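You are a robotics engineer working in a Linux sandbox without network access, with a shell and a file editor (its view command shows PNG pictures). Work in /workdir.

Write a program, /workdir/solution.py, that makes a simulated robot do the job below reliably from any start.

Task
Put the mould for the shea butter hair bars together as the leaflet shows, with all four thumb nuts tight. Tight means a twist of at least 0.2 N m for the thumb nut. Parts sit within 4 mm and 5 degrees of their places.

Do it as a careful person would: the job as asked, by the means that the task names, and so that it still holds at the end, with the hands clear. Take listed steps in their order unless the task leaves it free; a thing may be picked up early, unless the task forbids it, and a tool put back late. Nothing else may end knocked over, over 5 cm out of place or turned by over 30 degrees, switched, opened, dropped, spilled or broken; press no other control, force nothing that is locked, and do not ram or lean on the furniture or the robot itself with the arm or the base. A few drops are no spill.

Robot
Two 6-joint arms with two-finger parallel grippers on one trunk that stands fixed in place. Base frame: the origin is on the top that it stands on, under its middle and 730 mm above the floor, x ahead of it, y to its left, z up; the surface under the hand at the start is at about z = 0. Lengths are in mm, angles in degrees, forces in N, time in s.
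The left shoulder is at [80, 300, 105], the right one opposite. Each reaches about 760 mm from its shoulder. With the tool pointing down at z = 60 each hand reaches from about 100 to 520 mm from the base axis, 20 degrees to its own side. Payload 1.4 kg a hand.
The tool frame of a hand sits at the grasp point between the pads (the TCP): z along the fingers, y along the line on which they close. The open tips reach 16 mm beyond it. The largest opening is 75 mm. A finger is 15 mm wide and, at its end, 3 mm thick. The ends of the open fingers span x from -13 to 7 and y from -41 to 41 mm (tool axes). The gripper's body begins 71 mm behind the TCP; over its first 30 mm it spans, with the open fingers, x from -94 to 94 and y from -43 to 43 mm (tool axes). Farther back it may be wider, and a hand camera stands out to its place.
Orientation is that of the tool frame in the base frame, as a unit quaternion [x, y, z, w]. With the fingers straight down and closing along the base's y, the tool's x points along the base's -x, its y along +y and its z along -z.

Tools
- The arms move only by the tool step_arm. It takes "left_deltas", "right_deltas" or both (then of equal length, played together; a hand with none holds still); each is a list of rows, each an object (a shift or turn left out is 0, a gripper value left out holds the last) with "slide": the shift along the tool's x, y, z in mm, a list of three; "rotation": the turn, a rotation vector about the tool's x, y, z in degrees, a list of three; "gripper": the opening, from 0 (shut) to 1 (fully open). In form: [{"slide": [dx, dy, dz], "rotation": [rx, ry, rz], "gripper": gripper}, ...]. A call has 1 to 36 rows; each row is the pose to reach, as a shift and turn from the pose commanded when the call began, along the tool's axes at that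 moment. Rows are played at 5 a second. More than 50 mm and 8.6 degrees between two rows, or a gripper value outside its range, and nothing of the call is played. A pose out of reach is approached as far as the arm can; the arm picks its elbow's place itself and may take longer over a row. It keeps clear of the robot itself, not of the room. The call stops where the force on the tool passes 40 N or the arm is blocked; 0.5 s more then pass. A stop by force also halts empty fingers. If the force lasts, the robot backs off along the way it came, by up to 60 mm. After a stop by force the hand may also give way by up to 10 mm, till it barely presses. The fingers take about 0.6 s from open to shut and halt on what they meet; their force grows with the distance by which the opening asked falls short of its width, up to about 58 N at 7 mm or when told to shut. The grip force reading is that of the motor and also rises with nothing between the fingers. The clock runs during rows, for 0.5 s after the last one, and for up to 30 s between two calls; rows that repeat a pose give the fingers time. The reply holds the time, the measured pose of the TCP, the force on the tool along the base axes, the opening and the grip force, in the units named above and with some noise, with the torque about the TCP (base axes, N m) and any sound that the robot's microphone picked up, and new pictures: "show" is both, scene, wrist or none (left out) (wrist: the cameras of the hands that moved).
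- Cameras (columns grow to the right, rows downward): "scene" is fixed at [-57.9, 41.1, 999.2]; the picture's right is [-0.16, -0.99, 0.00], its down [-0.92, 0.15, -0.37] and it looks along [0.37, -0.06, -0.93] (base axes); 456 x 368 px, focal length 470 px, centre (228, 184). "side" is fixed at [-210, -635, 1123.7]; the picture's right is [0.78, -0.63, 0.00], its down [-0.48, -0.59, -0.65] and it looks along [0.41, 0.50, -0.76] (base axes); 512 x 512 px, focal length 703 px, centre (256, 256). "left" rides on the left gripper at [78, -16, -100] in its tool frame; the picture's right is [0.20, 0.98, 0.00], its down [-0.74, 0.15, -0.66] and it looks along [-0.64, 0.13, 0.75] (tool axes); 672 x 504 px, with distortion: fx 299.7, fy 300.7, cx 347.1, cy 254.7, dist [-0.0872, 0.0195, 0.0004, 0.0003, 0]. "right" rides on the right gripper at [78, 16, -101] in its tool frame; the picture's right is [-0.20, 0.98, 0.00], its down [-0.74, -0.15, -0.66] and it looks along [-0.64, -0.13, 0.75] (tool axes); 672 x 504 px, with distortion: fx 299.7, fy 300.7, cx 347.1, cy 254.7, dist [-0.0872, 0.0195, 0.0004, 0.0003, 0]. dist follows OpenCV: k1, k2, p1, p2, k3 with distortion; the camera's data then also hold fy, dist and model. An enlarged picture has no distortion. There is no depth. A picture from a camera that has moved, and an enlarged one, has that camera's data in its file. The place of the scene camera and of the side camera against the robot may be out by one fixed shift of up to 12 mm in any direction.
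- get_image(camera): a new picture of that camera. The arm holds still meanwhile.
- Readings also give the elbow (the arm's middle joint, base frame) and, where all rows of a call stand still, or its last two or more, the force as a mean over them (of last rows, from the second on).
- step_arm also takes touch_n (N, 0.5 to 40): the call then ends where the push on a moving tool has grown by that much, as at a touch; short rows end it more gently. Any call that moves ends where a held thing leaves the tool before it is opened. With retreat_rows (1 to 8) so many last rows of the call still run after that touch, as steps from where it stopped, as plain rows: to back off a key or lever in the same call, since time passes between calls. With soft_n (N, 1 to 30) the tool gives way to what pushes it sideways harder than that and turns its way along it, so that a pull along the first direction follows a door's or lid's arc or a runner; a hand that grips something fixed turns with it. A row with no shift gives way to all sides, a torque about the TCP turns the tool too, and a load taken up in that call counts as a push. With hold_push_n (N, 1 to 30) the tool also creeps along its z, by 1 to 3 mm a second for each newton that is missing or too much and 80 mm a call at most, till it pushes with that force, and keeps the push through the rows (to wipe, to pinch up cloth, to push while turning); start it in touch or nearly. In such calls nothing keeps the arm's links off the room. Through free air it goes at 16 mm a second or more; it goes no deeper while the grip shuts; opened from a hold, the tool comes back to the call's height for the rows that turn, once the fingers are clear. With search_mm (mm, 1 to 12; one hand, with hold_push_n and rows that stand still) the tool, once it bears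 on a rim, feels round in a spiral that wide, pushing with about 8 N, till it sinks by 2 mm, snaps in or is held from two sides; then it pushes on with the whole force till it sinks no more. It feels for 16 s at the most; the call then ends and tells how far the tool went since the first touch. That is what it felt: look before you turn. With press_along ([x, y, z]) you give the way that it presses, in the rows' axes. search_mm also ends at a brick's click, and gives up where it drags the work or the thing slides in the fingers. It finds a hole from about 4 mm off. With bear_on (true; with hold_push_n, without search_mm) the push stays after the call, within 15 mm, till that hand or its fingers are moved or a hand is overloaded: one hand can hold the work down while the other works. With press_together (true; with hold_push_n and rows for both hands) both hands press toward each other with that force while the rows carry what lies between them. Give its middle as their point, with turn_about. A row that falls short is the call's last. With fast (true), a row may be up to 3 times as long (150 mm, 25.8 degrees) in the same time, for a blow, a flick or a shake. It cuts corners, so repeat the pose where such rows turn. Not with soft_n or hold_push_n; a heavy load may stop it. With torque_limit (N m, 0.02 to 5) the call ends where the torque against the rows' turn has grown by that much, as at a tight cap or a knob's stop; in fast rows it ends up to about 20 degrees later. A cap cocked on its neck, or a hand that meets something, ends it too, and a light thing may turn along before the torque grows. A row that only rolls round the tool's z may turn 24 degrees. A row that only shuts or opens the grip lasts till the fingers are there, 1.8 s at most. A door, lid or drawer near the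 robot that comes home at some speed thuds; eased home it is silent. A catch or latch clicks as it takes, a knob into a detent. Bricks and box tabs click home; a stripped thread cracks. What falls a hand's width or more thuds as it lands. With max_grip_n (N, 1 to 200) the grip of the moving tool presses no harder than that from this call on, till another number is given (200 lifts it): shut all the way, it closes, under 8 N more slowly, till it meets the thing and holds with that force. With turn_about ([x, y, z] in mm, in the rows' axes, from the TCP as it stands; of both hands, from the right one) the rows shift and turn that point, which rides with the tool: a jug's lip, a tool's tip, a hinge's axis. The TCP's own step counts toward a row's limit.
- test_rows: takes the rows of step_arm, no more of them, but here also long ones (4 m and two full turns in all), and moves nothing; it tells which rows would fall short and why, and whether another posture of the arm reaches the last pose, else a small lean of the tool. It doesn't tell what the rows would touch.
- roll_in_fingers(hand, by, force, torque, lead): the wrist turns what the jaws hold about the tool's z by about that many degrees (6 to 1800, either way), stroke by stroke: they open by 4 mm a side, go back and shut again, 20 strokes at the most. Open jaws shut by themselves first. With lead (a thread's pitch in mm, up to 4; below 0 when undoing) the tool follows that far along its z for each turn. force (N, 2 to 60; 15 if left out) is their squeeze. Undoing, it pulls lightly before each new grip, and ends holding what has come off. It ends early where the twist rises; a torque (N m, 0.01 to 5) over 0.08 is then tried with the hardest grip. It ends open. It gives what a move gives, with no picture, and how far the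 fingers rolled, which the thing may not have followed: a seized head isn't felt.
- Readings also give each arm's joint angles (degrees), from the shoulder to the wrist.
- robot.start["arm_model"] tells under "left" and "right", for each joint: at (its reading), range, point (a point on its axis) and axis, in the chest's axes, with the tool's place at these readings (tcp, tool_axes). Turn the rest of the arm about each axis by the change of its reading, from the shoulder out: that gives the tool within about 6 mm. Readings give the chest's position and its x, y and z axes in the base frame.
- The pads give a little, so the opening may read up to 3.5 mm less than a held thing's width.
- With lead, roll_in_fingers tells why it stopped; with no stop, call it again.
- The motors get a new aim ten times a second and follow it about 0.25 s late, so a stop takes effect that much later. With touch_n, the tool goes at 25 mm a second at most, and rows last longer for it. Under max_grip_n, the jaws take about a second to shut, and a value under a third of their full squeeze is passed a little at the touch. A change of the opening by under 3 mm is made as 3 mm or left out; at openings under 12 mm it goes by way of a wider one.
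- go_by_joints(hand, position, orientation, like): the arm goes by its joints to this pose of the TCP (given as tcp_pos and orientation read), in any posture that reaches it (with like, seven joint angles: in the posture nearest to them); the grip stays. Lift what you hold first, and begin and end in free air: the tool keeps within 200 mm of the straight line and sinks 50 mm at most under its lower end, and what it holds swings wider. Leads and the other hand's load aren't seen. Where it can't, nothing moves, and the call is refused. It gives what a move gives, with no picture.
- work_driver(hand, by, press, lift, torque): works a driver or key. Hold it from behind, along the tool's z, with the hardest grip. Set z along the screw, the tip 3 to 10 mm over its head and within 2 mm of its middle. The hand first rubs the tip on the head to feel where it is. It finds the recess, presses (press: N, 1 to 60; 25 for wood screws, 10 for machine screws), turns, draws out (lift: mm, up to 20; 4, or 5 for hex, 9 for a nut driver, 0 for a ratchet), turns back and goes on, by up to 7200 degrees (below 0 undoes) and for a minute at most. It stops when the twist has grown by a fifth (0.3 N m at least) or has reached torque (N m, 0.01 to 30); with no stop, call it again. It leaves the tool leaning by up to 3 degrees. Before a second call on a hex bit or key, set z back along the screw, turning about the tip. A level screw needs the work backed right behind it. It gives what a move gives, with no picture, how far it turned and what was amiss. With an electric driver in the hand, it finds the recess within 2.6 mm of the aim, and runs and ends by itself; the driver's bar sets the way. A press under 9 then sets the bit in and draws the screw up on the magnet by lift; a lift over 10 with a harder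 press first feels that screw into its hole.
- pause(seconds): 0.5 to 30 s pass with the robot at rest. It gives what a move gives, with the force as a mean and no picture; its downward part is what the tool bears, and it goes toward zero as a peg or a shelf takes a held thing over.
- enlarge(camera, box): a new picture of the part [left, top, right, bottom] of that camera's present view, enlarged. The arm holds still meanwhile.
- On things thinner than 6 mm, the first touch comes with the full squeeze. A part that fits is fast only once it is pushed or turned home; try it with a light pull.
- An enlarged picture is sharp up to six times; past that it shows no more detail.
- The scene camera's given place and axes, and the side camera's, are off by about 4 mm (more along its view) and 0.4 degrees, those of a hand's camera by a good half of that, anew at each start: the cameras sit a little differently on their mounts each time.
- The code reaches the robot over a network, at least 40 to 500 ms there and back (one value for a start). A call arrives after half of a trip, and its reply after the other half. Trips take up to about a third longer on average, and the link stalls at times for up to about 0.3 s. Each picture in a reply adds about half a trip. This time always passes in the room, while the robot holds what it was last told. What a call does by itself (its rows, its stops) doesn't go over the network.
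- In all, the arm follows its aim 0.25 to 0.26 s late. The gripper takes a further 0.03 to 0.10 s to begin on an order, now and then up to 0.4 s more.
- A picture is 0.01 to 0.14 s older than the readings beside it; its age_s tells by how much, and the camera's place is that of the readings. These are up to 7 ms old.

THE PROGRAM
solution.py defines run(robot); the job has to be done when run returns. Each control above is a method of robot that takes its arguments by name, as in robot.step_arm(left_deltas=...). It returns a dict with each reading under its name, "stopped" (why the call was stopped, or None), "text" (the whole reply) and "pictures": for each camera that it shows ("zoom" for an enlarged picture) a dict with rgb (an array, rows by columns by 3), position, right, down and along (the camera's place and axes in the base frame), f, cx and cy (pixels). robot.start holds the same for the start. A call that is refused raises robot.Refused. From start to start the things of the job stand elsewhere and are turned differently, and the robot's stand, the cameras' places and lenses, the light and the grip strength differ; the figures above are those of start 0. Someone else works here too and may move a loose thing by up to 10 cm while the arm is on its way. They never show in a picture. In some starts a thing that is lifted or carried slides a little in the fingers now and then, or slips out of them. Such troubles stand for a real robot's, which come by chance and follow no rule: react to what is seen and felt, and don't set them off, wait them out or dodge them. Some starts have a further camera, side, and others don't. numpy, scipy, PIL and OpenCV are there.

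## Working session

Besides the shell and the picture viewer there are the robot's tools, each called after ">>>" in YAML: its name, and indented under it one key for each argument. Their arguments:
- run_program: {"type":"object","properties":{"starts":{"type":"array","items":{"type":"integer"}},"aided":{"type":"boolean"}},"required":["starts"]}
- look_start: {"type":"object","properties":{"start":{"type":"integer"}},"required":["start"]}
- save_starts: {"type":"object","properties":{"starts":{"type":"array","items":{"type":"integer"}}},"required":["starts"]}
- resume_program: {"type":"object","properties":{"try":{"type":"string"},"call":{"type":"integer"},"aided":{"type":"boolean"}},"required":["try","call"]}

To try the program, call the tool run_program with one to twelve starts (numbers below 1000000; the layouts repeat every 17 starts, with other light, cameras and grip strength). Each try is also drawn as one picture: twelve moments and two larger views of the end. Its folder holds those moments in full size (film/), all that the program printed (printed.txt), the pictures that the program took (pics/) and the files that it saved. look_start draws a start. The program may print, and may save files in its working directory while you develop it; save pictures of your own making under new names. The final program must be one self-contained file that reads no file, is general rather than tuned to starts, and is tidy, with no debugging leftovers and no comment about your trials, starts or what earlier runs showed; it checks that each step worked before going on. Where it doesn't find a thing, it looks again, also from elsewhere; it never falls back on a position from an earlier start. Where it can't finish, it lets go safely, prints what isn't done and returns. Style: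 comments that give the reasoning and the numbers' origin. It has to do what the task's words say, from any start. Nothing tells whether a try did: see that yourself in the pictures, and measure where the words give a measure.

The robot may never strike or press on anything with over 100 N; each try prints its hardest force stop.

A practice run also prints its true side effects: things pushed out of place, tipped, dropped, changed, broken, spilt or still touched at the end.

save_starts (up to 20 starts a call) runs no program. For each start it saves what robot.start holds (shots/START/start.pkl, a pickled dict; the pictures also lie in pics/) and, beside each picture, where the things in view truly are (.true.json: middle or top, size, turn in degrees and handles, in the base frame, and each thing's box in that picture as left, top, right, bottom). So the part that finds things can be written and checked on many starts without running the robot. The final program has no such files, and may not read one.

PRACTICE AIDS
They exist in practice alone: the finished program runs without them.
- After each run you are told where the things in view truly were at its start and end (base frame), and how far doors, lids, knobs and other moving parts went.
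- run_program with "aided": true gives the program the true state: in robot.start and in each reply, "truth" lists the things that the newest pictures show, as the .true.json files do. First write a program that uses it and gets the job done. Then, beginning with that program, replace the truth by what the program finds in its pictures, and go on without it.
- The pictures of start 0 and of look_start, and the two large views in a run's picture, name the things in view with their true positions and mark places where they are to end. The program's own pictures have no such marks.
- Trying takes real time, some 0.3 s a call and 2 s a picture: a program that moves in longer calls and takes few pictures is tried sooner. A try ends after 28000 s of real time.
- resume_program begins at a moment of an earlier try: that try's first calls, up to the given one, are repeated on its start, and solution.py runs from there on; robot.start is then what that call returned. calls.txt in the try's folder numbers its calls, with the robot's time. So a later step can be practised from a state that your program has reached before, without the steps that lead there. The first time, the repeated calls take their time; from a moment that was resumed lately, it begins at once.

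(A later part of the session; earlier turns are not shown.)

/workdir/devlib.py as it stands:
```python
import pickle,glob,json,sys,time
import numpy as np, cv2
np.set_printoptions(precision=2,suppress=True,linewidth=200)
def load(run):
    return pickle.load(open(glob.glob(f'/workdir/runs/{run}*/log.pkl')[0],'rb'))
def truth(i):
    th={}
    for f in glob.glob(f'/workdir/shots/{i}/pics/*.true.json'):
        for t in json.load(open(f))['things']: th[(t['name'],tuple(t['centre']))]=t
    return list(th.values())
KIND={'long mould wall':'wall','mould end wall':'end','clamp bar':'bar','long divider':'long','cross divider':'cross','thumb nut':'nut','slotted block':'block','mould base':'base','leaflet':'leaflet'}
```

```bash
cd /workdir; for d in shots/* runs/016_* runs/020_*; do ls $d/pics/*side.png >/dev/null 2>&1 && echo -n "$(basename $d):S " || echo -n "$(basename $d):- "; done; echo; ls shots/3 shots/3/pics 2>/dev/null; cat t17.py | head -50; cat r_survey.py
```

```text
0:S 1:S 10:S 11:S 12:S 13:S 14:S 15:S 16:S 2:S 3:S 4:S 5:S 6:S 7:S 8:S 9:S 016_start102:S 016_start104:S 016_start105:S 016_start106:S 016_start109:S 016_start111:S 016_start115:S 016_start116:S 016_start118:S 020_start200:S 020_start201:S 020_start202:S 020_start203:S 020_start204:S 020_start205:S 020_start206:S 020_start207:S 020_start208:S 020_start209:S 
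shots/3:
pics
start.pkl

shots/3/pics:
000_left.json
000_left.png
000_left.true.json
000_right.json
000_right.png
000_right.true.json
000_scene.json
000_scene.png
000_scene.true.json
000_side.json
000_side.png
000_side.true.json
# offline planning check: moves are teleports. usage: t17.py seed layouts...
from devlib import *
import resource
exec(open('solution.py').read())
L=pickle.load(open('layouts.pkl','rb'))
class Fake:
    class Refused(Exception): pass
    def __init__(s,i): s.start=pickle.load(open(f'shots/{i}/start.pkl','rb'))
def tele(arm,q): arm.q=np.array(q); arm.links=arm.chain(arm.q)
def go(self,postures,step=0,opening=None,free=True):
    for q in postures: assert self.leeway(q)>-15,('leeway',self.leeway(q))
    tele(self,postures[-1]); self.opening=self.opening if opening is None else opening
Arm.go=go; Arm.allowed=lambda *a:True; Arm.regain=lambda s:None
seed=int(sys.argv[1]); rng=np.random.default_rng(seed)
def build(i):
    j=Job(Fake(i)); lay=L[i]
    for a in j.arms: tele(a,a.aside(140,400)); a.opening=14
    for l,T in zip(j.leaflets,[T for T in lay['leaflets'] if T[0,3]>300]): l.lie(T,1,1)
    j.base.lie(lay['base'],1,1); j.block.lie(lay['block'],1,1)
    for p in j.riders(j.block): p.known=True
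    for k,T in lay['parts']: [p for p in j.parts if p.kind==k and not p.known][0].lie(T,1,1)
    if seed:
        for t in [j.block]+[p for p in j.parts if p.parent is None]:
            old=t.local
            for _ in range(30):
                t.local=shifted(old,np.r_[rng.uniform(-70,70,2),0])@flat_pose(0,0,0,rng.normal()*20)
                m=t.middle()[:2]; r=min(np.linalg.norm(m-a.kinematics.base) for a in j.arms)
                if (t is j.block or 100<r<560) and Room(j.arms[0],t.family()).distances(apply(t.local,hull_points(t.shape))).min()>20: break
            else: t.local=old
    st=j.robot.start; v=View(st['pictures']['scene'],j.cameras['scene']); v.rgb[:]=100; v.smooth[:]=100; j.overview=v
    return j
for i in map(int,sys.argv[2:]):
    j=build(i); t0=time.time(); out=[]; j.choose_posts()
    for kind in STEPS:
        n=0
        while j.free_places(kind) and n<12:
            n+=1; LOG.clear()
            try:
                part,arm,g,place,spot=j.plan([p for p in j.parts if p.kind==kind and p.parent is not j.base]); G=GRASPS[kind].poses[g]; cost=[x for x in LOG if x[0]=='say'][-1][1].split()[4]
                j.withdraw(j.other(arm),j.other(arm).post); T=part.pose()@G; op=Room(arm,[part]).opening_for(part.shape.size[1],T)
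                j.travel(arm,Room(arm).column(shifted(T,GRASPS[kind].rises[g]*UP),op)[-1],op); tele(arm,arm.posture(shifted(T,16*UP))); arm.opening=part.shape.size[1]
                part.put(arm.tool,inverse(G),np.ones(6)); arm.held=part
                lean=-round(math.degrees(math.asin(G[2,0]))); arc=''
                if spot is None:
                    opts=turned(kind,place)
                    if kind=='nut':
                        opts=j.arc(arm,part,shifted(place,(STUD_TOP-place[2,3])*UP),inverse(part.local))[0][:1]; opts[:,2,3]=place[2,3]
                    P=opts[j.bring(arm,j.base.pose()@opts,ENTRY[kind]-place[2,3]+HOVER)]
                    part.put(j.base,P,np.ones(6)); arm.held=None
                    if kind=='nut': arc='(%d)'%(2*len(j.arc(arm,part,part.local,NUT_GRASP)[0]))
def run(robot):
    def body(robot):
        j=Job(robot); j.park(); j.survey(); TRACE('checkpoint',j,'survey')
    dev_run(robot,body)
```

```bash
cd /workdir && ls && wc -l src/*.py && cat build.sh && cat dev_head.py && cat r_full.py
```

```text
__pycache__
a.txt
an1.py
an10.py
an11.py
an12.py
an13.py
an2.py
an3.py
an4.py
an5.py
an6.py
an7.py
an8.py
an9.py
b.txt
build.sh
bundle.py
bundle2.py
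chk.py
crop.py
dev_draw.py
dev_hand.py
dev_head.py
dev_search0.py
devlib.py
e1.py
e2.py
e3.py
e4.py
edit.py
exp1.py
exp2.py
exp3.py
exp4.py
exp_base.py
layouts.pkl
log11.pkl
m1.py
m2.py
mem.txt
mklay.py
monitor.sh
mont.py
names.py
old
pics
plot.py
r_drop.py
r_drop2.py
r_exp5.py
r_full.py
r_inj.py
r_mix.py
r_nut.py
r_survey.py
replay.py
runs
shots
show.py
snaps
solution.py
src
start0
t1.py
t10.py
t11.py
t12.py
t13.py
t14.py
t15.py
t16.py
t17.py
t18.py
t19.py
t2.py
t20.py
t21.py
t22.py
t23.py
t24.py
t25.py
t26.py
t27.py
t3.py
t4.py
t5.py
t6.py
t7.py
t8.py
t9.py
tl.py
v
   166 src/a_geom.py
   217 src/b_shapes.py
   159 src/c_sight.py
   307 src/d_world.py
   321 src/e_arm.py
   200 src/f_find.py
   205 src/g_plan.py
   287 src/h_survey.py
   692 src/i_job.py
    11 src/j_run.py
  2565 total
#!/bin/bash
# usage: build.sh file...   (dev build)
cd /workdir; cat src/a_*.py dev_head.py src/[b-z]_*.py "$@" > solution.py; python3 -m py_compile solution.py && echo built $(wc -l < solution.py)
import gc, pickle, os, time, sys, traceback, io
LOG=[]; DEV={'calls':0,'t':0,'f':None,'on':False,'replies':[],'t0':time.time(),'limit':6300}
np.set_printoptions(precision=1,suppress=True,linewidth=200)
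class Rec:
    def __init__(s,robot): s.robot=robot; s.start=robot.start; s.Refused=robot.Refused
    def __getattr__(s,name):
        f=getattr(s.robot,name)
        def call(**k):
            if time.time()-DEV['t0']>DEV['limit']: print('WALL LIMIT'); raise SystemExit
            r=f(**k); DEV['calls']+=1; DEV['t']=r.get('time_s',DEV['t'])
            if name in('get_image','enlarge'):
                for p in r['pictures'].values(): p['ordinal']=sum(x[0] in('get_image','enlarge') for x in DEV['replies'])
            DEV['replies'].append((name,k,{a:b for a,b in r.items() if a!='pictures'}))
            if r.get('stopped') or 'sound' in r['text'] or 'heard' in r['text'] or name not in('step_arm','get_image','enlarge','go_by_joints'): TRACE('say',name+' -> '+' | '.join(l for l in r['text'].split('\n') if not l.startswith(('left_','right_','chest','time_s'))))
            return r
        return call
class Pk(pickle.Pickler):
    def persistent_id(s,o):
        if isinstance(o,Rec): return ('robot',)
        if isinstance(o,Shape): return ('shape',[k for k,v in SHAPES.items() if v is o][0])
        if isinstance(o,type) and globals().get(o.__name__) is o and o.__module__==Rec.__module__: return ('class',o.__name__)
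def dump(o,name):
    with open(name,'wb') as f: Pk(f).dump(o)
def undump(name,robot=None):
    class U(pickle.Unpickler):
        def persistent_load(s,p): return robot if p[0]=='robot' else SHAPES[p[1]] if p[0]=='shape' else globals()[p[1]]
    return U(open(name,'rb')).load()
def TRACE(tag,*a):
    if not DEV['on']:
        LOG.append((tag,)+a); return
    if DEV['f'] is None: DEV['f']=open('log.txt','w')
    if tag=='say': print('%4d %6.1f'%(DEV['calls'],DEV['t']),*a,file=DEV['f'],flush=True)
    elif tag=='view':
        gc.collect(); b,v,name=a; im=v.rgb.copy(); m=getattr(v,'marks',None)
        if name in('find','refind'):
            th=b.world.present(); keep=[(t.count,t.match,t.fill) for t in th]; judge(b.world,v,th); m=v.marks
            for t,k in zip(th,keep): t.count,t.match,t.fill=k
        if name in('watch','own'): DEV.setdefault('keep',[]).append((DEV['calls'],name,v.ordinal,v.focal,v.centre,v.dist,v.camera.pose(),[(t.kind,t.pose(),t.match) for t in v.all],[(a.name,a.q.copy(),a.tool.local.copy(),a.opening) for a in b.arms],~b.world.arms[0].hides(v.camera,m.where) if 0 else None))
        if m is not None:
            for u,f in zip(m.pixels[m.on_edge],m.found[m.on_edge]): cv2.circle(im,(int(u[0]*16),int(u[1]*16)),12,(0,255,0) if f>.5 else (255,0,0),-1,cv2.LINE_AA,4)
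        cv2.imwrite('o%04d%s.jpg'%(DEV['calls'],name[0] if name in('watch','again','refind') else ''),im[...,::-1],[cv2.IMWRITE_JPEG_QUALITY,88])
        TRACE('say','  view',name,' '.join('%s%d/%d/%d'%(t.kind[:2],t.count,100*t.match,100*t.fill) for t in b.world.present() if t.count and (t in m.things or t in getattr(v,'all',()))))
    elif tag=='checkpoint':
        ov=a[0].overview; 
        if ov is not None: ov.kept={}; ov.marks=None; sm=ov.smooth; ov.smooth=None
        for arm in a[0].arms: arm.first_view.smooth=None; arm.first_view.rgb=None
        if ov is not None: ov.smooth=sm
    elif tag in('move','follow'):
        s=a[0]; LOG.append((tag,s.name,DEV['calls'],s.reading.copy(),s.aim.copy(),s.q.copy(),s.reply[s.name+'_contact_force'],s.reply[s.name+'_moment'])+a[1:])
def restore_job(name,robot=None):
    j=undump(name,robot)
    if j.overview is not None: j.overview.smooth=cv2.GaussianBlur(j.overview.rgb.astype(np.float32),(0,0),0.7)
    return j
def save(): pickle.dump((LOG,DEV['replies'],DEV.get('keep')),open('log.pkl','wb'))
def dev_run(robot,body):
    DEV['on']=True; pickle.dump({k:v for k,v in robot.start.items() if k!='pictures'},open('start.pkl','wb'))
    try: body(Rec(robot))
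    except SystemExit: print('exit')
    except Exception: print(traceback.format_exc()[-600:]); TRACE('say',traceback.format_exc())
    finally: save(); print('calls',DEV['calls'],'time',DEV['t'],'cpu %.0f'%time.process_time())
real_run=run
def run(robot): dev_run(robot,real_run)
```

```bash
cd /workdir && cat src/a_geom.py src/b_shapes.py src/c_sight.py
```

```text
import contextlib
import itertools
import math
import numpy as np
import cv2
from scipy.linalg import block_diag
from scipy.spatial import ConvexHull
from scipy.spatial.distance import cdist
from scipy.spatial.transform import Rotation

# ----------------------------------------------------------------------------------------------
# Poses are 4 x 4 matrices; lengths are in mm and angles in degrees unless a name says radians.
# ----------------------------------------------------------------------------------------------
UP = np.array([0.0, 0.0, 1.0])


class Trouble(Exception):
    """A step did not work; the message says what was seen or felt."""


class Hopeless(Exception):
    """Trying again would not help."""


class Hemmed(Exception):
    """No hand has room to take the part that this is raised with."""


class Stopped(Trouble):
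    """The robot ended a move before its last row."""


def unit(v):
    v = np.asarray(v, float)
    return v / np.linalg.norm(v)


def rodrigues(rotvec_rad):
    return cv2.Rodrigues(np.asarray(rotvec_rad, float).reshape(3, 1))[0]


def pose(position=(0, 0, 0), turn=(0, 0, 0)):
    """The pose with this position and this rotation vector."""
    T = np.eye(4)
    T[:3, :3] = rodrigues(np.radians(turn))
    T[:3, 3] = position
    return T


def flat_pose(x, y, z, yaw):
    return pose((x, y, z), (0, 0, yaw))


inverse = np.linalg.inv


def apply(T, points):
    """The points moved by one pose, or by each of a stack of poses."""
    shift = T[:3, 3] if T.ndim == 2 else T[..., None, :3, 3]
    return np.asarray(points, float) @ np.swapaxes(T[..., :3, :3], -1, -2) + shift


def turn_of(T):
    """The rotation vector of a pose or of a rotation matrix."""
    return Rotation.from_matrix(T[..., :3, :3]).as_rotvec(degrees=True)


def yaw_of(T):
    return math.degrees(math.atan2(T[1, 0], T[0, 0]))


def shifted(T, by):
    out = T.copy()
    out[..., :3, 3] += by
    return out


def blend(A, B, share):
    """The pose that lies this share of the way from A to B."""
    out = A @ pose(turn=share * turn_of(inverse(A) @ B))
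    out[:3, 3] = (1 - share) * A[:3, 3] + share * B[:3, 3]
    return out


def gap(A, B):
    """Distance and angle between two poses."""
    return np.linalg.norm(A[:3, 3] - B[:3, 3]), np.linalg.norm(turn_of(inverse(A) @ B))


def ramp(value, off, on):
    """0 at off and beyond, 1 at on and beyond."""
    return np.clip((value - off) / (on - off), 0, 1)


def cross(a, b):
    """np.cross without its overhead."""
    return np.stack([a[..., 1] * b[..., 2] - a[..., 2] * b[..., 1],
                     a[..., 2] * b[..., 0] - a[..., 0] * b[..., 2],
                     a[..., 0] * b[..., 1] - a[..., 1] * b[..., 0]], -1)


def skew(v):
    return np.array([[0, -v[2], v[1]], [v[2], 0, -v[0]], [-v[1], v[0], 0]])


def jacobian(chain, point):
    """How a point that rides with the tool shifts (mm) and turns (degrees) per degree of each joint."""
    _, points, axes = chain
    return np.vstack([math.radians(1) * cross(axes, point - points).T, axes.T])


class Kinematics:
    """One arm as robot.start["arm_model"] describes it: a turning base, three joints that bend in its
    upright plane, one that swings the hand sideways and one that rolls it. Takes stacks of postures too."""
    REAL = [0, 1, 3, 4, 5, 6]                     # the third reading belongs to no joint
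    SQUARE = np.array([0, 0, 90, 0, 90, 0.0])     # the upper arm upright, the hand level and straight ahead

    def __init__(self, model, chest):
        self.zero = np.array(model["at"])[self.REAL]
        self.low, self.high = np.array(model["range"])[self.REAL].T
        self.points = np.array(model["point"])[self.REAL] + chest
        self.axes = np.array([unit(model["axis"][i]) for i in self.REAL])
        self.skews = np.array([skew(a) for a in self.axes])
        self.tool = pose(np.array(model["tcp"]) + chest, turn_of(np.array(model["tool_axes"]).T))
        self.base = self.points[0, :2]
        tool, points, axes = self.chain(self.SQUARE)
        self.signs = np.round(axes[range(6), [2, 1, 1, 1, 2, 0]])
        wrist = np.array([points[4, 0], self.base[1], points[5, 2]])    # where the last two axes cross
        self.wrist, self.level = apply(inverse(tool), wrist), tool[:3, :3]
        in_plane = [complex(p[0] - self.base[0], p[2]) for p in (*points[1:4], wrist)]
        self.shoulder, (self.upper, self.fore, self.palm) = in_plane[0], np.diff(in_plane)

    def chain(self, q):
        """The tool's pose, a point on each joint's axis, and those axes."""
        a = np.radians(q - self.zero)[..., None, None]
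        turns = np.eye(3) + np.sin(a) * self.skews + (1 - np.cos(a)) * (self.skews @ self.skews)
        links = np.zeros(turns.shape[:-2] + (4, 4))
        links[..., :3, :3], links[..., 3, 3] = turns, 1
        links[..., :3, 3] = self.points - (turns @ self.points[..., None])[..., 0]
        for i in range(1, 6):
            links[..., i, :, :] = links[..., i - 1, :, :] @ links[..., i, :, :]
        turns = links[..., :3, :3]
        return (links[..., 5, :, :] @ self.tool, (turns @ self.points[..., None])[..., 0] + links[..., :3, 3],
                (turns @ self.axes[..., None])[..., 0])

    def forward(self, q):
        return self.chain(q)[0]

    def solve(self, T):
        """The elbow-up posture for a tool pose, whatever the joints' ranges; NaN where it is out of reach."""
        wrist = T[..., :3, :3] @ self.wrist + T[..., :3, 3]
        out = wrist[..., 0] - self.base[0] + 1j * (wrist[..., 1] - self.base[1])
        R = T[..., :3, :3] @ self.level.T
        flat = (R[..., 0, :] + 1j * R[..., 1, :]) * np.exp(-1j * np.angle(out))[..., None]
        # With the base's turn taken out, R is a pitch about y, a swing about z and a roll about x.
        pitch = np.arctan2(-R[..., 2, 0], flat.real[..., 0])
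        swing = np.arcsin(np.clip(flat.imag[..., 0], -1, 1))
        roll = np.arctan2(-flat.imag[..., 2], flat.imag[..., 1])
        span = abs(out) + 1j * wrist[..., 2] - self.palm * np.exp(-1j * pitch) - self.shoulder
        a, b = abs(self.upper), abs(self.fore)
        cosine = (abs(span) ** 2 - a * a - b * b) / (2 * a * b)
        bend = np.arccos(np.where(abs(cosine) <= 1, cosine, np.nan))
        shoulder = np.angle(self.upper / span) - np.arctan2(b * np.sin(bend), a + b * np.cos(bend))
        elbow = bend - np.angle(self.upper / self.fore)
        turns = np.stack([np.angle(out), shoulder, elbow, pitch - shoulder - elbow, swing, roll], -1)
        return self.SQUARE + self.signs * np.degrees(turns)


# ----------------------------------------------------------------------------------------------
# The shapes of the things. Each has its origin in the middle of its underside, x along its length.
# The sizes are measured on close pictures of the parts.
# ----------------------------------------------------------------------------------------------
PLATE, FEET = (233.8, 141.5, 14.1), 2.5    # the plate's height includes its feet
STUD_X, STUD_Y, STUD_TOP, STUD_RADIUS = 97.45, 55.25, 80.9, 2.7
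THREAD_FOOT = 69.5                # the studs are bright and threaded from here up
HOLE_RADIUS = 3.55
WALL, END, LONG, CROSS = (222.0, 19.85, 45.0), (96.0, 8.0, 45.0), (166.0, 3.05, 44.0), (96.0, 3.05, 60.0)
CELL, END_X = 40.85, 84.3         # from the middle of the mould to the outer cross dividers and to the end walls
BAR, NUT, BLOCK = (134.0, 27.8, 14.0), (26.2, 26.2, 15.2), (212.0, 184.2, 15.8)
HUB, HUB_RADIUS = 5.5, 7.3        # a nut's knurled disc stands this high on its narrower hub
LEAFLET, LEAFLET_SLOPE = (420.0, 297.0, 3.0), 62.0    # an A3 board on an easel
# The block has a slot every 36 mm, whose floor is 5 mm above the table.
RACK = [(kind, flat_pose(36 * i - 90, 0, 5, -90)) for i, kind in enumerate(["cross"] * 3 + ["end"] * 2 + ["long"])]
FLOOR = PLATE[2]
RIM = FLOOR + WALL[2]
# The leaflet's steps with the places on the base. The walls' grooves (at their -y) face inward.
STEPS = {
    "wall": [flat_pose(0, side * STUD_Y, FLOOR, 90 - 90 * side) for side in (1, -1)],
    "end": [flat_pose(side * END_X, 0, FLOOR, -90 * side) for side in (1, -1)],
    "long": [flat_pose(0, 0, FLOOR, 0)],
    "cross": [flat_pose(x, 0, FLOOR, 90) for x in (0, -CELL, CELL)],
    "bar": [flat_pose(side * STUD_X, 0, RIM, 90) for side in (1, -1)],
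    "nut": [flat_pose(x, y, RIM + BAR[2], 0) for x in (-STUD_X, STUD_X) for y in (-STUD_Y, STUD_Y)]}
NAMES = {"base": "base", "wall": "long wall", "end": "end wall", "long": "long divider", "cross": "cross divider",
         "bar": "clamp bar", "nut": "thumb nut", "block": "slotted block"}


def box_planes(low, high):
    """A box as the planes [normal, offset] that bound it: inside, normal . p <= offset."""
    return np.c_[np.vstack([np.eye(3), -np.eye(3)]), np.r_[high, -np.array(low, float)]]


def post_planes(x, y, radius, foot, top):
    a = np.radians(np.arange(0, 360, 36.0))
    sides = np.c_[np.cos(a), np.sin(a), 0 * a, radius + x * np.cos(a) + y * np.sin(a)]
    return np.vstack([sides, [0, 0, 1, top], [0, 0, -1, -foot]])


def hull_planes(corners):
    return np.unique(np.round(ConvexHull(corners).equations, 6), axis=0) * [1, 1, 1, -1]


def stacked(solids):
    """Convex solids in one array; those with fewer planes repeat their first."""
    most = max(len(s) for s in solids)
    return np.array([np.vstack([s] + [s[:1]] * (most - len(s))) for s in solids])


def rectangle(length, width):
    return [(-length / 2, -width / 2), (length / 2, -width / 2), (length / 2, width / 2), (-length / 2, width / 2)]


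def prism_edges(outline, axis, low, high):
    """Edges as start, end and the normals of the two faces that meet there. The outline runs
    anticlockwise, in (x, y) for the axis z and in (x, z) for the axis y."""
    u, v, w = np.eye(3)[[0, 1, 2] if axis == "z" else [0, 2, 1]]
    corners = [a * u + b * v for a, b in outline]
    sides = list(zip(corners, corners[1:] + corners[:1]))
    ways = [unit(b - a) for a, b in sides]
    normals = [(d @ v) * u - (d @ u) * v for d in ways]
    edges = []
    for i, (a, b) in enumerate(sides):
        edges += [(a + low * w, b + low * w, normals[i], -w), (a + high * w, b + high * w, normals[i], w)]
        if ways[i - 1] @ normals[i] > 0.5:    # a hollow corner shows no edge
            edges.append((a + low * w, a + high * w, normals[i - 1], normals[i]))
    return edges


class Shape:
    """What a camera can see of a thing, what the thing hides, and the room that it takes."""

    def __init__(self, colour, size):
        self.colour, self.size = colour, np.array(size)
        self.middle = self.size * UP / 2
        self.edges = []
        self.rims = []       # level circles: x, y, z, radius, a post's "end" or "foot" or a "hole", facing up (1) or down
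        self.posts = []      # upright cylinders: x, y, radius, foot, top
        self.spots = []      # points on the faces, with their normals
        self.notches = []    # the middles of the grooves' mouths
        self.solids = []
        self.room = [(self.middle, self.size / 2)]    # boxes as middle and half size

    def box(self, low, high):
        """Adds a solid box with spots on its faces."""
        self.solids.append(box_planes(low, high))
        spacing = max(8.0, self.size[1] / 10)
        grid = [np.linspace(a, b, 2 * max(1, int((b - a) / spacing)) + 1)[1::2] for a, b in zip(low, high)]
        for axis in range(3):
            for side, at in ((-1, low[axis]), (1, high[axis])):
                face = [[at] if i == axis else grid[i] for i in range(3)]
                self.spots += [(p, side * np.eye(3)[axis]) for p in itertools.product(*face)]

    def finish(self):
        self.edges = np.array(self.edges, float).reshape(-1, 4, 3)
        self.spots = np.array(self.spots, float).reshape(-1, 2, 3)
        self.solids = stacked(self.solids)
        ring = np.array([(math.cos(a), math.sin(a), 0) for a in np.radians(np.arange(0, 360, 30))])
        self.corners = np.vstack([*self.edges.transpose(1, 0, 2)[:2], *[rim[:3] + rim[3] * ring for rim in self.rims]])
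        self.bounds = box_planes(np.min([m - h for m, h in self.room], 0), np.max([m + h for m, h in self.room], 0))
        return self


def holes(hole_x, high):
    return [(x, 0, z, HOLE_RADIUS, "hole", up) for x in (-hole_x, hole_x) for z, up in ((high, 1), (0, -1))] if hole_x else []


def slab(colour, size, hole_x=None, feet=0.0):
    shape = Shape(colour, size)
    shape.edges = prism_edges(rectangle(*size[:2]), "z", feet, size[2])
    shape.box(shape.middle - shape.size / 2 + feet * UP, shape.middle + shape.size / 2)
    shape.rims = holes(hole_x, size[2])
    return shape


def grooved_wall(colour, size, grooves, hole_x=None):
    """A wall with upright grooves (middle, width) in its face at -y; they are 4.6 deep and flare by 1.3 at the top."""
    length, thick, high = size
    front, floor = -thick / 2, 4.6 - thick / 2

    def outline(flare):
        corners = rectangle(length, thick)
        notches = [(x + side * (width / 2 + flare), y) for x, width in grooves
                   for side, y in ((-1, front), (-1, floor), (1, floor), (1, front))]
        return prism_edges(corners[:1] + notches + corners[1:], "z", 0, high)

    shape = Shape(colour, size)
    shape.edges = [wide if wide[3][2] > 0 else narrow for narrow, wide in zip(outline(0), outline(1.3))]
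    shape.box((-length / 2, floor, 0), (length / 2, thick / 2, high))
    ends = [-length / 2] + [x + side * width / 2 for x, width in grooves for side in (-1, 1)] + [length / 2]
    for a, b in zip(ends[::2], ends[1::2]):
        shape.box((a, front, 0), (b, floor, high))
    shape.rims = holes(hole_x, high)
    shape.notches = [(x, front + 2, high) for x, _ in grooves]
    return shape


def sheet(colour, size, right_half, boxes):
    """An upright sheet from the right half of its outline in (x, z), filled by boxes (x0, x1, z0, z1)."""
    shape, half = Shape(colour, size), size[1] / 2
    shape.edges = prism_edges(right_half + [(-x, z) for x, z in right_half[::-1]], "y", -half, half)
    for x0, x1, z0, z1 in boxes:
        shape.box((x0, -half, z0), (x1, half, z1))
    return shape


def base_shape():
    shape = slab("grey", PLATE, feet=FEET)
    for x, y in itertools.product((-STUD_X, STUD_X), (-STUD_Y, STUD_Y)):
        shape.posts.append((x, y, STUD_RADIUS, PLATE[2], STUD_TOP - 1))
        shape.rims += [(x, y, STUD_TOP - 1.4, STUD_RADIUS, "end", 1)]    # below the tip's chamfer
        shape.rims += [(x, y, z, STUD_RADIUS, "foot", 1) for z in (THREAD_FOOT, PLATE[2] + 0.05)]
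        shape.solids.append(post_planes(x, y, STUD_RADIUS, PLATE[2], STUD_TOP))
        shape.room.append((np.array([x, y, STUD_TOP / 2]), np.array([STUD_RADIUS, STUD_RADIUS, STUD_TOP / 2])))
    return shape


def long_shape():
    """Three slots, 4 wide and chamfered by 2, reach from the top down to a height of 21."""
    end, _, high = LONG
    slot = [(4, high), (2, high - 2), (2, 21), (-2, 21), (-2, high - 2), (-4, high)]
    ribs = [(-end / 2, -CELL - 2), (2 - CELL, -2), (2, CELL - 2), (CELL + 2, end / 2)]
    return sheet("grey", LONG, [(end / 2, 0), (end / 2, high)] + [(CELL + x, z) for x, z in slot] + slot[:3],
                 [(-end / 2, end / 2, 0, 21)] + [(a, b, 21, high) for a, b in ribs])


def cross_shape():
    """One slot reaches from below up to 22.5; a tab, 32 wide, stands on the shoulders, which are 44 high."""
    end, top = CROSS[0] / 2, CROSS[2]
    shape = sheet("gold", CROSS, [(2, 22.5), (2, 2), (4, 0), (end, 0), (end, 44), (16, 44), (16, top - 4), (12, top)],
                  [(-end, -2, 0, 22.5), (2, end, 0, 22.5), (-end, end, 22.5, 44), (-16, 16, 44, top - 2)])
    shape.room = [(22 * UP, np.array([end, 1.5, 22])), (top / 2 * UP, np.array([16, 1.5, top / 2]))]
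    return shape


def nut_shape():
    shape, radius, high = Shape("gold", NUT), NUT[0] / 2, NUT[2]
    shape.posts = [(0, 0, radius, HUB, high), (0, 0, HUB_RADIUS, 0, HUB)]
    shape.solids = [post_planes(0, 0, radius - 0.3, HUB, high), post_planes(0, 0, HUB_RADIUS - 0.3, 0, HUB)]
    shape.rims = [(0, 0, *rim) for rim in ((high, radius, "end", 1), (HUB, radius, "end", -1), (HUB, HUB_RADIUS, "foot", -1),
                                           (0, HUB_RADIUS, "end", -1), (high, 3.0, "hole", 1), (0, 3.0, "hole", -1))]
    for a in np.radians(np.arange(0, 360, 20)):
        out = np.array([math.cos(a), math.sin(a), 0])
        shape.spots += [(6.5 * out + high * UP, UP), (10.5 * out + high * UP, UP), (10.5 * out + HUB * UP, -UP),
                        (radius * out + (high + HUB) / 2 * UP, out)]
    return shape


def hand_shape(mirror):
    """The outline of the open hand as its own camera sees it, in the tool's frame: the back and the front of each
    finger, the rail, and a carriage on it. The right hand is the mirror image of the left."""
    lines = [[(7.2, -37.2, 16), (-9.1, -37.1, 13.7), (-46.1, -38.5, -39.8)],
             [(7.3, -39.7, 16), (7.7, -44.5, -12.3), (8.5, -58.7, -47.9)],
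             [(7.2, 37.4, 15.8), (-6.4, 37.6, 15.6), (-46.3, 37.5, -39.7)],
             [(7.5, 39.6, 16), (7.8, 44.2, -12), (8.2, 58.7, -47.8)],
             [(2.2, -32, -70.3), (2, 2, -70.2)], [(9.2, 10, -64), (8.9, 17, -63.8)]]
    shape = Shape("grey", (1, 1, 1))
    shape.edges = np.array([(a, b, (1, 0, 0), (-1, 0, 0)) for line in lines for a, b in zip(line, line[1:])]) * (1, mirror, 1)
    shape.solids = [box_planes((0, 0, 0), (0, 0, 0))]
    return shape


SHAPES = {kind: shape.finish() for kind, shape in {
    "base": base_shape(),
    "wall": grooved_wall("wood", WALL, [(-END_X, 9.2), (-CELL, 4), (0, 4), (CELL, 4), (END_X, 9.2)], STUD_X),
    "end": grooved_wall("brown", END, [(0, 4)]),
    "long": long_shape(),
    "cross": cross_shape(),
    "bar": slab("teal", BAR, STUD_Y),
    "nut": nut_shape(),
    "block": slab("warm", BLOCK),
    "leaflet": slab("bright", LEAFLET),
    "left": hand_shape(1),
    "right": hand_shape(-1)}.items()}


# ----------------------------------------------------------------------------------------------
# Seeing: the shapes' edges are laid over a picture and pulled onto the edges found there.
# ----------------------------------------------------------------------------------------------
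def blocked(eye, points, solids):
    """Which points lie behind one of these convex solids, as seen from eye (all in one frame)."""
    normals, offsets = solids[..., :3].reshape(-1, 3), solids[..., 3].ravel()
    room = (offsets - normals @ eye).astype(np.float32)
    rate = ((points - eye) @ normals.T).astype(np.float32)
    rate[np.abs(rate) < 1e-6] = 1e-6
    at = room / rate
    dims = (len(points),) + solids.shape[:2]
    enter = np.where(rate < 0, at, 0).reshape(dims).max(2)
    leave = np.where(rate > 0, at, 1).reshape(dims).min(2)
    return (enter < np.minimum(leave, 1)).any(1)


# Brightness, red against green and yellow against blue: some edges show in the hue alone.
OPPONENT = np.array([[0.33, 0.34, 0.33], [0.9, -0.9, 0.0], [0.35, 0.35, -0.7]], np.float32).T
DIRECTIONS = 8
CONTRAST = 0.028    # an edge counts half where the picture changes by this share of its brightness per pixel


def direction_bin(across):
    return np.round(np.arctan2(across[..., 1], across[..., 0]) * DIRECTIONS / math.pi).astype(int) % DIRECTIONS


class View:
    """One picture with its lens. camera is the frame that it was taken from."""

    def __init__(self, picture, camera):
        self.camera = camera
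        self.rgb = picture["rgb"]
        self.height, self.width = self.rgb.shape[:2]
        self.focal = np.array([picture["f"], picture.get("fy", picture["f"])])
        self.centre = np.array([picture["cx"], picture["cy"]]) - 0.5    # the first pixel's middle is at 0.5
        self.dist = np.array(picture.get("dist", np.zeros(5)), float)
        self.smooth = cv2.GaussianBlur(self.rgb.astype(np.float32), (0, 0), 0.7)
        self.kept = {}
        self.ordinal = picture.get("ordinal")  # DBG

    def project(self, points):
        """Pixels of points given in the camera's frame."""
        xy = points[..., :2] / np.maximum(points[..., 2:], 1.0)
        if self.dist.any():
            k1, k2, p1, p2, k3 = self.dist
            x, y = xy[..., 0], xy[..., 1]
            r2 = x * x + y * y
            scale = 1 + r2 * (k1 + r2 * (k2 + r2 * k3))
            xy = np.stack([x * scale + 2 * p1 * x * y + p2 * (r2 + 2 * x * x),
                           y * scale + p1 * (r2 + 2 * y * y) + 2 * p2 * x * y], -1)
        return xy * self.focal + self.centre

    def lens(self, points):
        """How the pixel (2) moves with each point (3) of the camera's frame."""
        at = self.project(points)
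        return np.stack([(self.project(points + 0.01 * e) - at) / 0.01 for e in np.eye(3)], -1)

    def shows(self, points, margin=4):
        u = self.project(points)
        inside = (u > margin).all(-1) & (u < [self.width - 1 - margin, self.height - 1 - margin]).all(-1)
        return inside & (points[..., 2] > 20)

    @staticmethod
    def read(image, pixels):
        """The image at these pixels (rows x columns x 2)."""
        return cv2.remap(image, pixels.astype(np.float32), None, cv2.INTER_LINEAR, borderMode=cv2.BORDER_REPLICATE)

    def likeness(self, colour):
        """How well each pixel has this colour, from 0 to 1. The limits lie midway between the colours that
        the parts and the table have in these cameras; ratios to green change little with the light."""
        if "hue" not in self.kept:
            logs = np.log(self.smooth + 4)
            self.kept["hue"] = logs[..., 0] - logs[..., 1], logs[..., 2] - logs[..., 1], logs[..., 1].copy()
        if colour not in self.kept:
            red, blue, light = self.kept["hue"]
            orange = red + 0.35 * blue    # 0 for yellow, brass and the table, 0.16 for wood, 0.27 for the end walls
            self.kept[colour] = {
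                "teal": lambda: ramp(red, -0.03, -0.2) * ramp(blue, 0.3, 0.15),
                "wood": lambda: ramp(red, 0.15, 0.24) * ramp(orange, 0.05, 0.11) * ramp(blue, -0.05, -0.15),
                "brown": lambda: ramp(red, 0.18, 0.28) * ramp(orange, 0.13, 0.2) * ramp(light, 4.8, 4.4),
                "gold": lambda: ramp(blue, -0.36, -0.55) * ramp(orange, 0.16, 0.08),
                "warm": lambda: ramp(red, 0.15, 0.24) * ramp(blue, -0.05, -0.15),
                "grey": lambda: ramp(red, -0.2, -0.08) * ramp(red, 0.3, 0.2) * ramp(blue, -0.55, -0.38),
                "bright": lambda: self.likeness("grey") * ramp(light - np.median(light), 0.1, 0.3),
            }[colour]().astype(np.float32)
        return self.kept[colour]

    def maps(self, colours, reach):
        """Shrunken maps that answer to an edge of each direction within reach pixels, and then one for each
        colour, with the factor that they are shrunk by."""
        if "edges" not in self.kept:
            image = self.smooth @ OPPONENT
            gx, gy = cv2.Sobel(image, -1, 1, 0, scale=1 / 8), cv2.Sobel(image, -1, 0, 1, scale=1 / 8)
            xx, xy, yy = [cv2.transform(a, np.ones((1, 3))) for a in (gx * gx, gx * gy, gy * gy)]
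            square = (xx + yy) / (image[..., 0] + 40) ** 2
            strength = (255 * square / (square + CONTRAST ** 2)).astype(np.uint8)
            below = (np.arctan2(2 * xy, xx - yy) * (DIRECTIONS / math.tau) + DIRECTIONS).astype(np.uint8) % DIRECTIONS
            self.kept["edges"] = [strength * ((below == b) | (below == (b - 1) % DIRECTIONS)) for b in range(DIRECTIONS)]
        shrink = max(1, int(reach / 1.5))
        window = np.ones((2 * int(0.7 * reach) + 1,) * 2, np.uint8)
        layers = [cv2.dilate(edges, window)[::shrink, ::shrink] / np.float32(255) for edges in self.kept["edges"]]
        layers += [self.likeness(colour)[::shrink, ::shrink] for colour in colours]
        layers = np.array([cv2.GaussianBlur(layer, (0, 0), 0.6 * reach / shrink) for layer in layers])
        layers[:DIRECTIONS] -= 0.7 * layers[:DIRECTIONS].mean(0)    # print and clutter have edges of all directions
        layers[:, [0, -1], :] = layers[:, :, [0, -1]] = 0
        return layers, shrink


def look_up(maps, layer, pixels):
    layers, shrink = maps
    at = np.clip(pixels / shrink + 0.5, 0, np.float32(layers.shape[:0:-1]) - 1).astype(np.int32)
    return layers[layer, at[..., 1], at[..., 0]]


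def outline_points(shape, eye, focal):
    """Points, some 6 px apart, on those edges of a shape that face the eye (in the shape's frame): place,
    way, outward normal, whether the edge is part of the outline, and a number for each edge."""
    out = []
    if len(shape.edges):
        a, b, n1, n2 = shape.edges.transpose(1, 0, 2)
        sight = eye - (a + b) / 2
        far = np.linalg.norm(sight, axis=1)
        facing = np.c_[(sight * n1).sum(1), (sight * n2).sum(1)] / far[:, None]
        pixels = focal * np.linalg.norm(cross(b - a, sight), axis=1) / far ** 2
        # A face seen almost edge-on has its two edges too close together to tell apart.
        keep = (facing.max(1) > 0.07) & ((facing.min(1) > 0.07) | (facing.min(1) < 0)) & (pixels > 4)
        counts = np.where(keep, np.clip(pixels / 6, 1, 60), 0).astype(int)
        which = np.repeat(np.arange(len(a)), counts)
        share = (np.arange(len(which)) - np.repeat(np.cumsum(counts) - counts, counts) + 0.5) / counts[which]
        way = (b - a)[which]
        out.append((a[which] + share[:, None] * way, way / np.linalg.norm(way, axis=1)[:, None],
                    (n1 + n2)[which], facing.min(1)[which] < 0, which))
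    number = len(shape.edges)
    for x, y, z, radius, kind, up in shape.rims:
        sight = eye - (x, y, z)
        around = 2 * math.pi * radius * focal / np.linalg.norm(sight)
        a = np.linspace(0, 2 * math.pi, int(np.clip(around / 3.5, 8, 48)), endpoint=False)
        outward = np.c_[np.cos(a), np.sin(a), 0 * a]
        side, face = outward @ sight > radius, np.full(len(a), up * sight[2] > 0)    # which of the two are seen
        keep = {"end": side | face, "foot": side & face, "hole": face}[kind] & (around > 12)
        out.append((((x, y, z) + radius * outward)[keep], np.c_[-np.sin(a), np.cos(a), 0 * a][keep],
                    (up * UP + (-outward if kind == "hole" else outward))[keep], ((kind != "end") | (side != face))[keep],
                    (number + np.arange(len(a)) * 4 // len(a))[keep]))
        number += 4
    for x, y, radius, foot, top in shape.posts:
        sight = eye - (x, y, (foot + top) / 2)
        level = max(np.linalg.norm(sight[:2]), 1e-6)
        count = int(min(40, focal * (top - foot) * level / (sight @ sight) / 6))
        for side in (-1, 1):
            if count and level > 2 * radius:
                a = math.atan2(sight[1], sight[0]) + side * math.acos(radius / level)
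                outward = np.array([math.cos(a), math.sin(a), 0])
                heights = foot + (top - foot) * (np.arange(count) + 0.5) / count
                out.append(((x, y, 0) + radius * outward + heights[:, None] * UP, np.tile(UP, (count, 1)),
                            np.tile(outward, (count, 1)), np.ones(count, bool), np.full(count, number)))
            number += 1
    return [np.concatenate(part) for part in zip(*out)]
```

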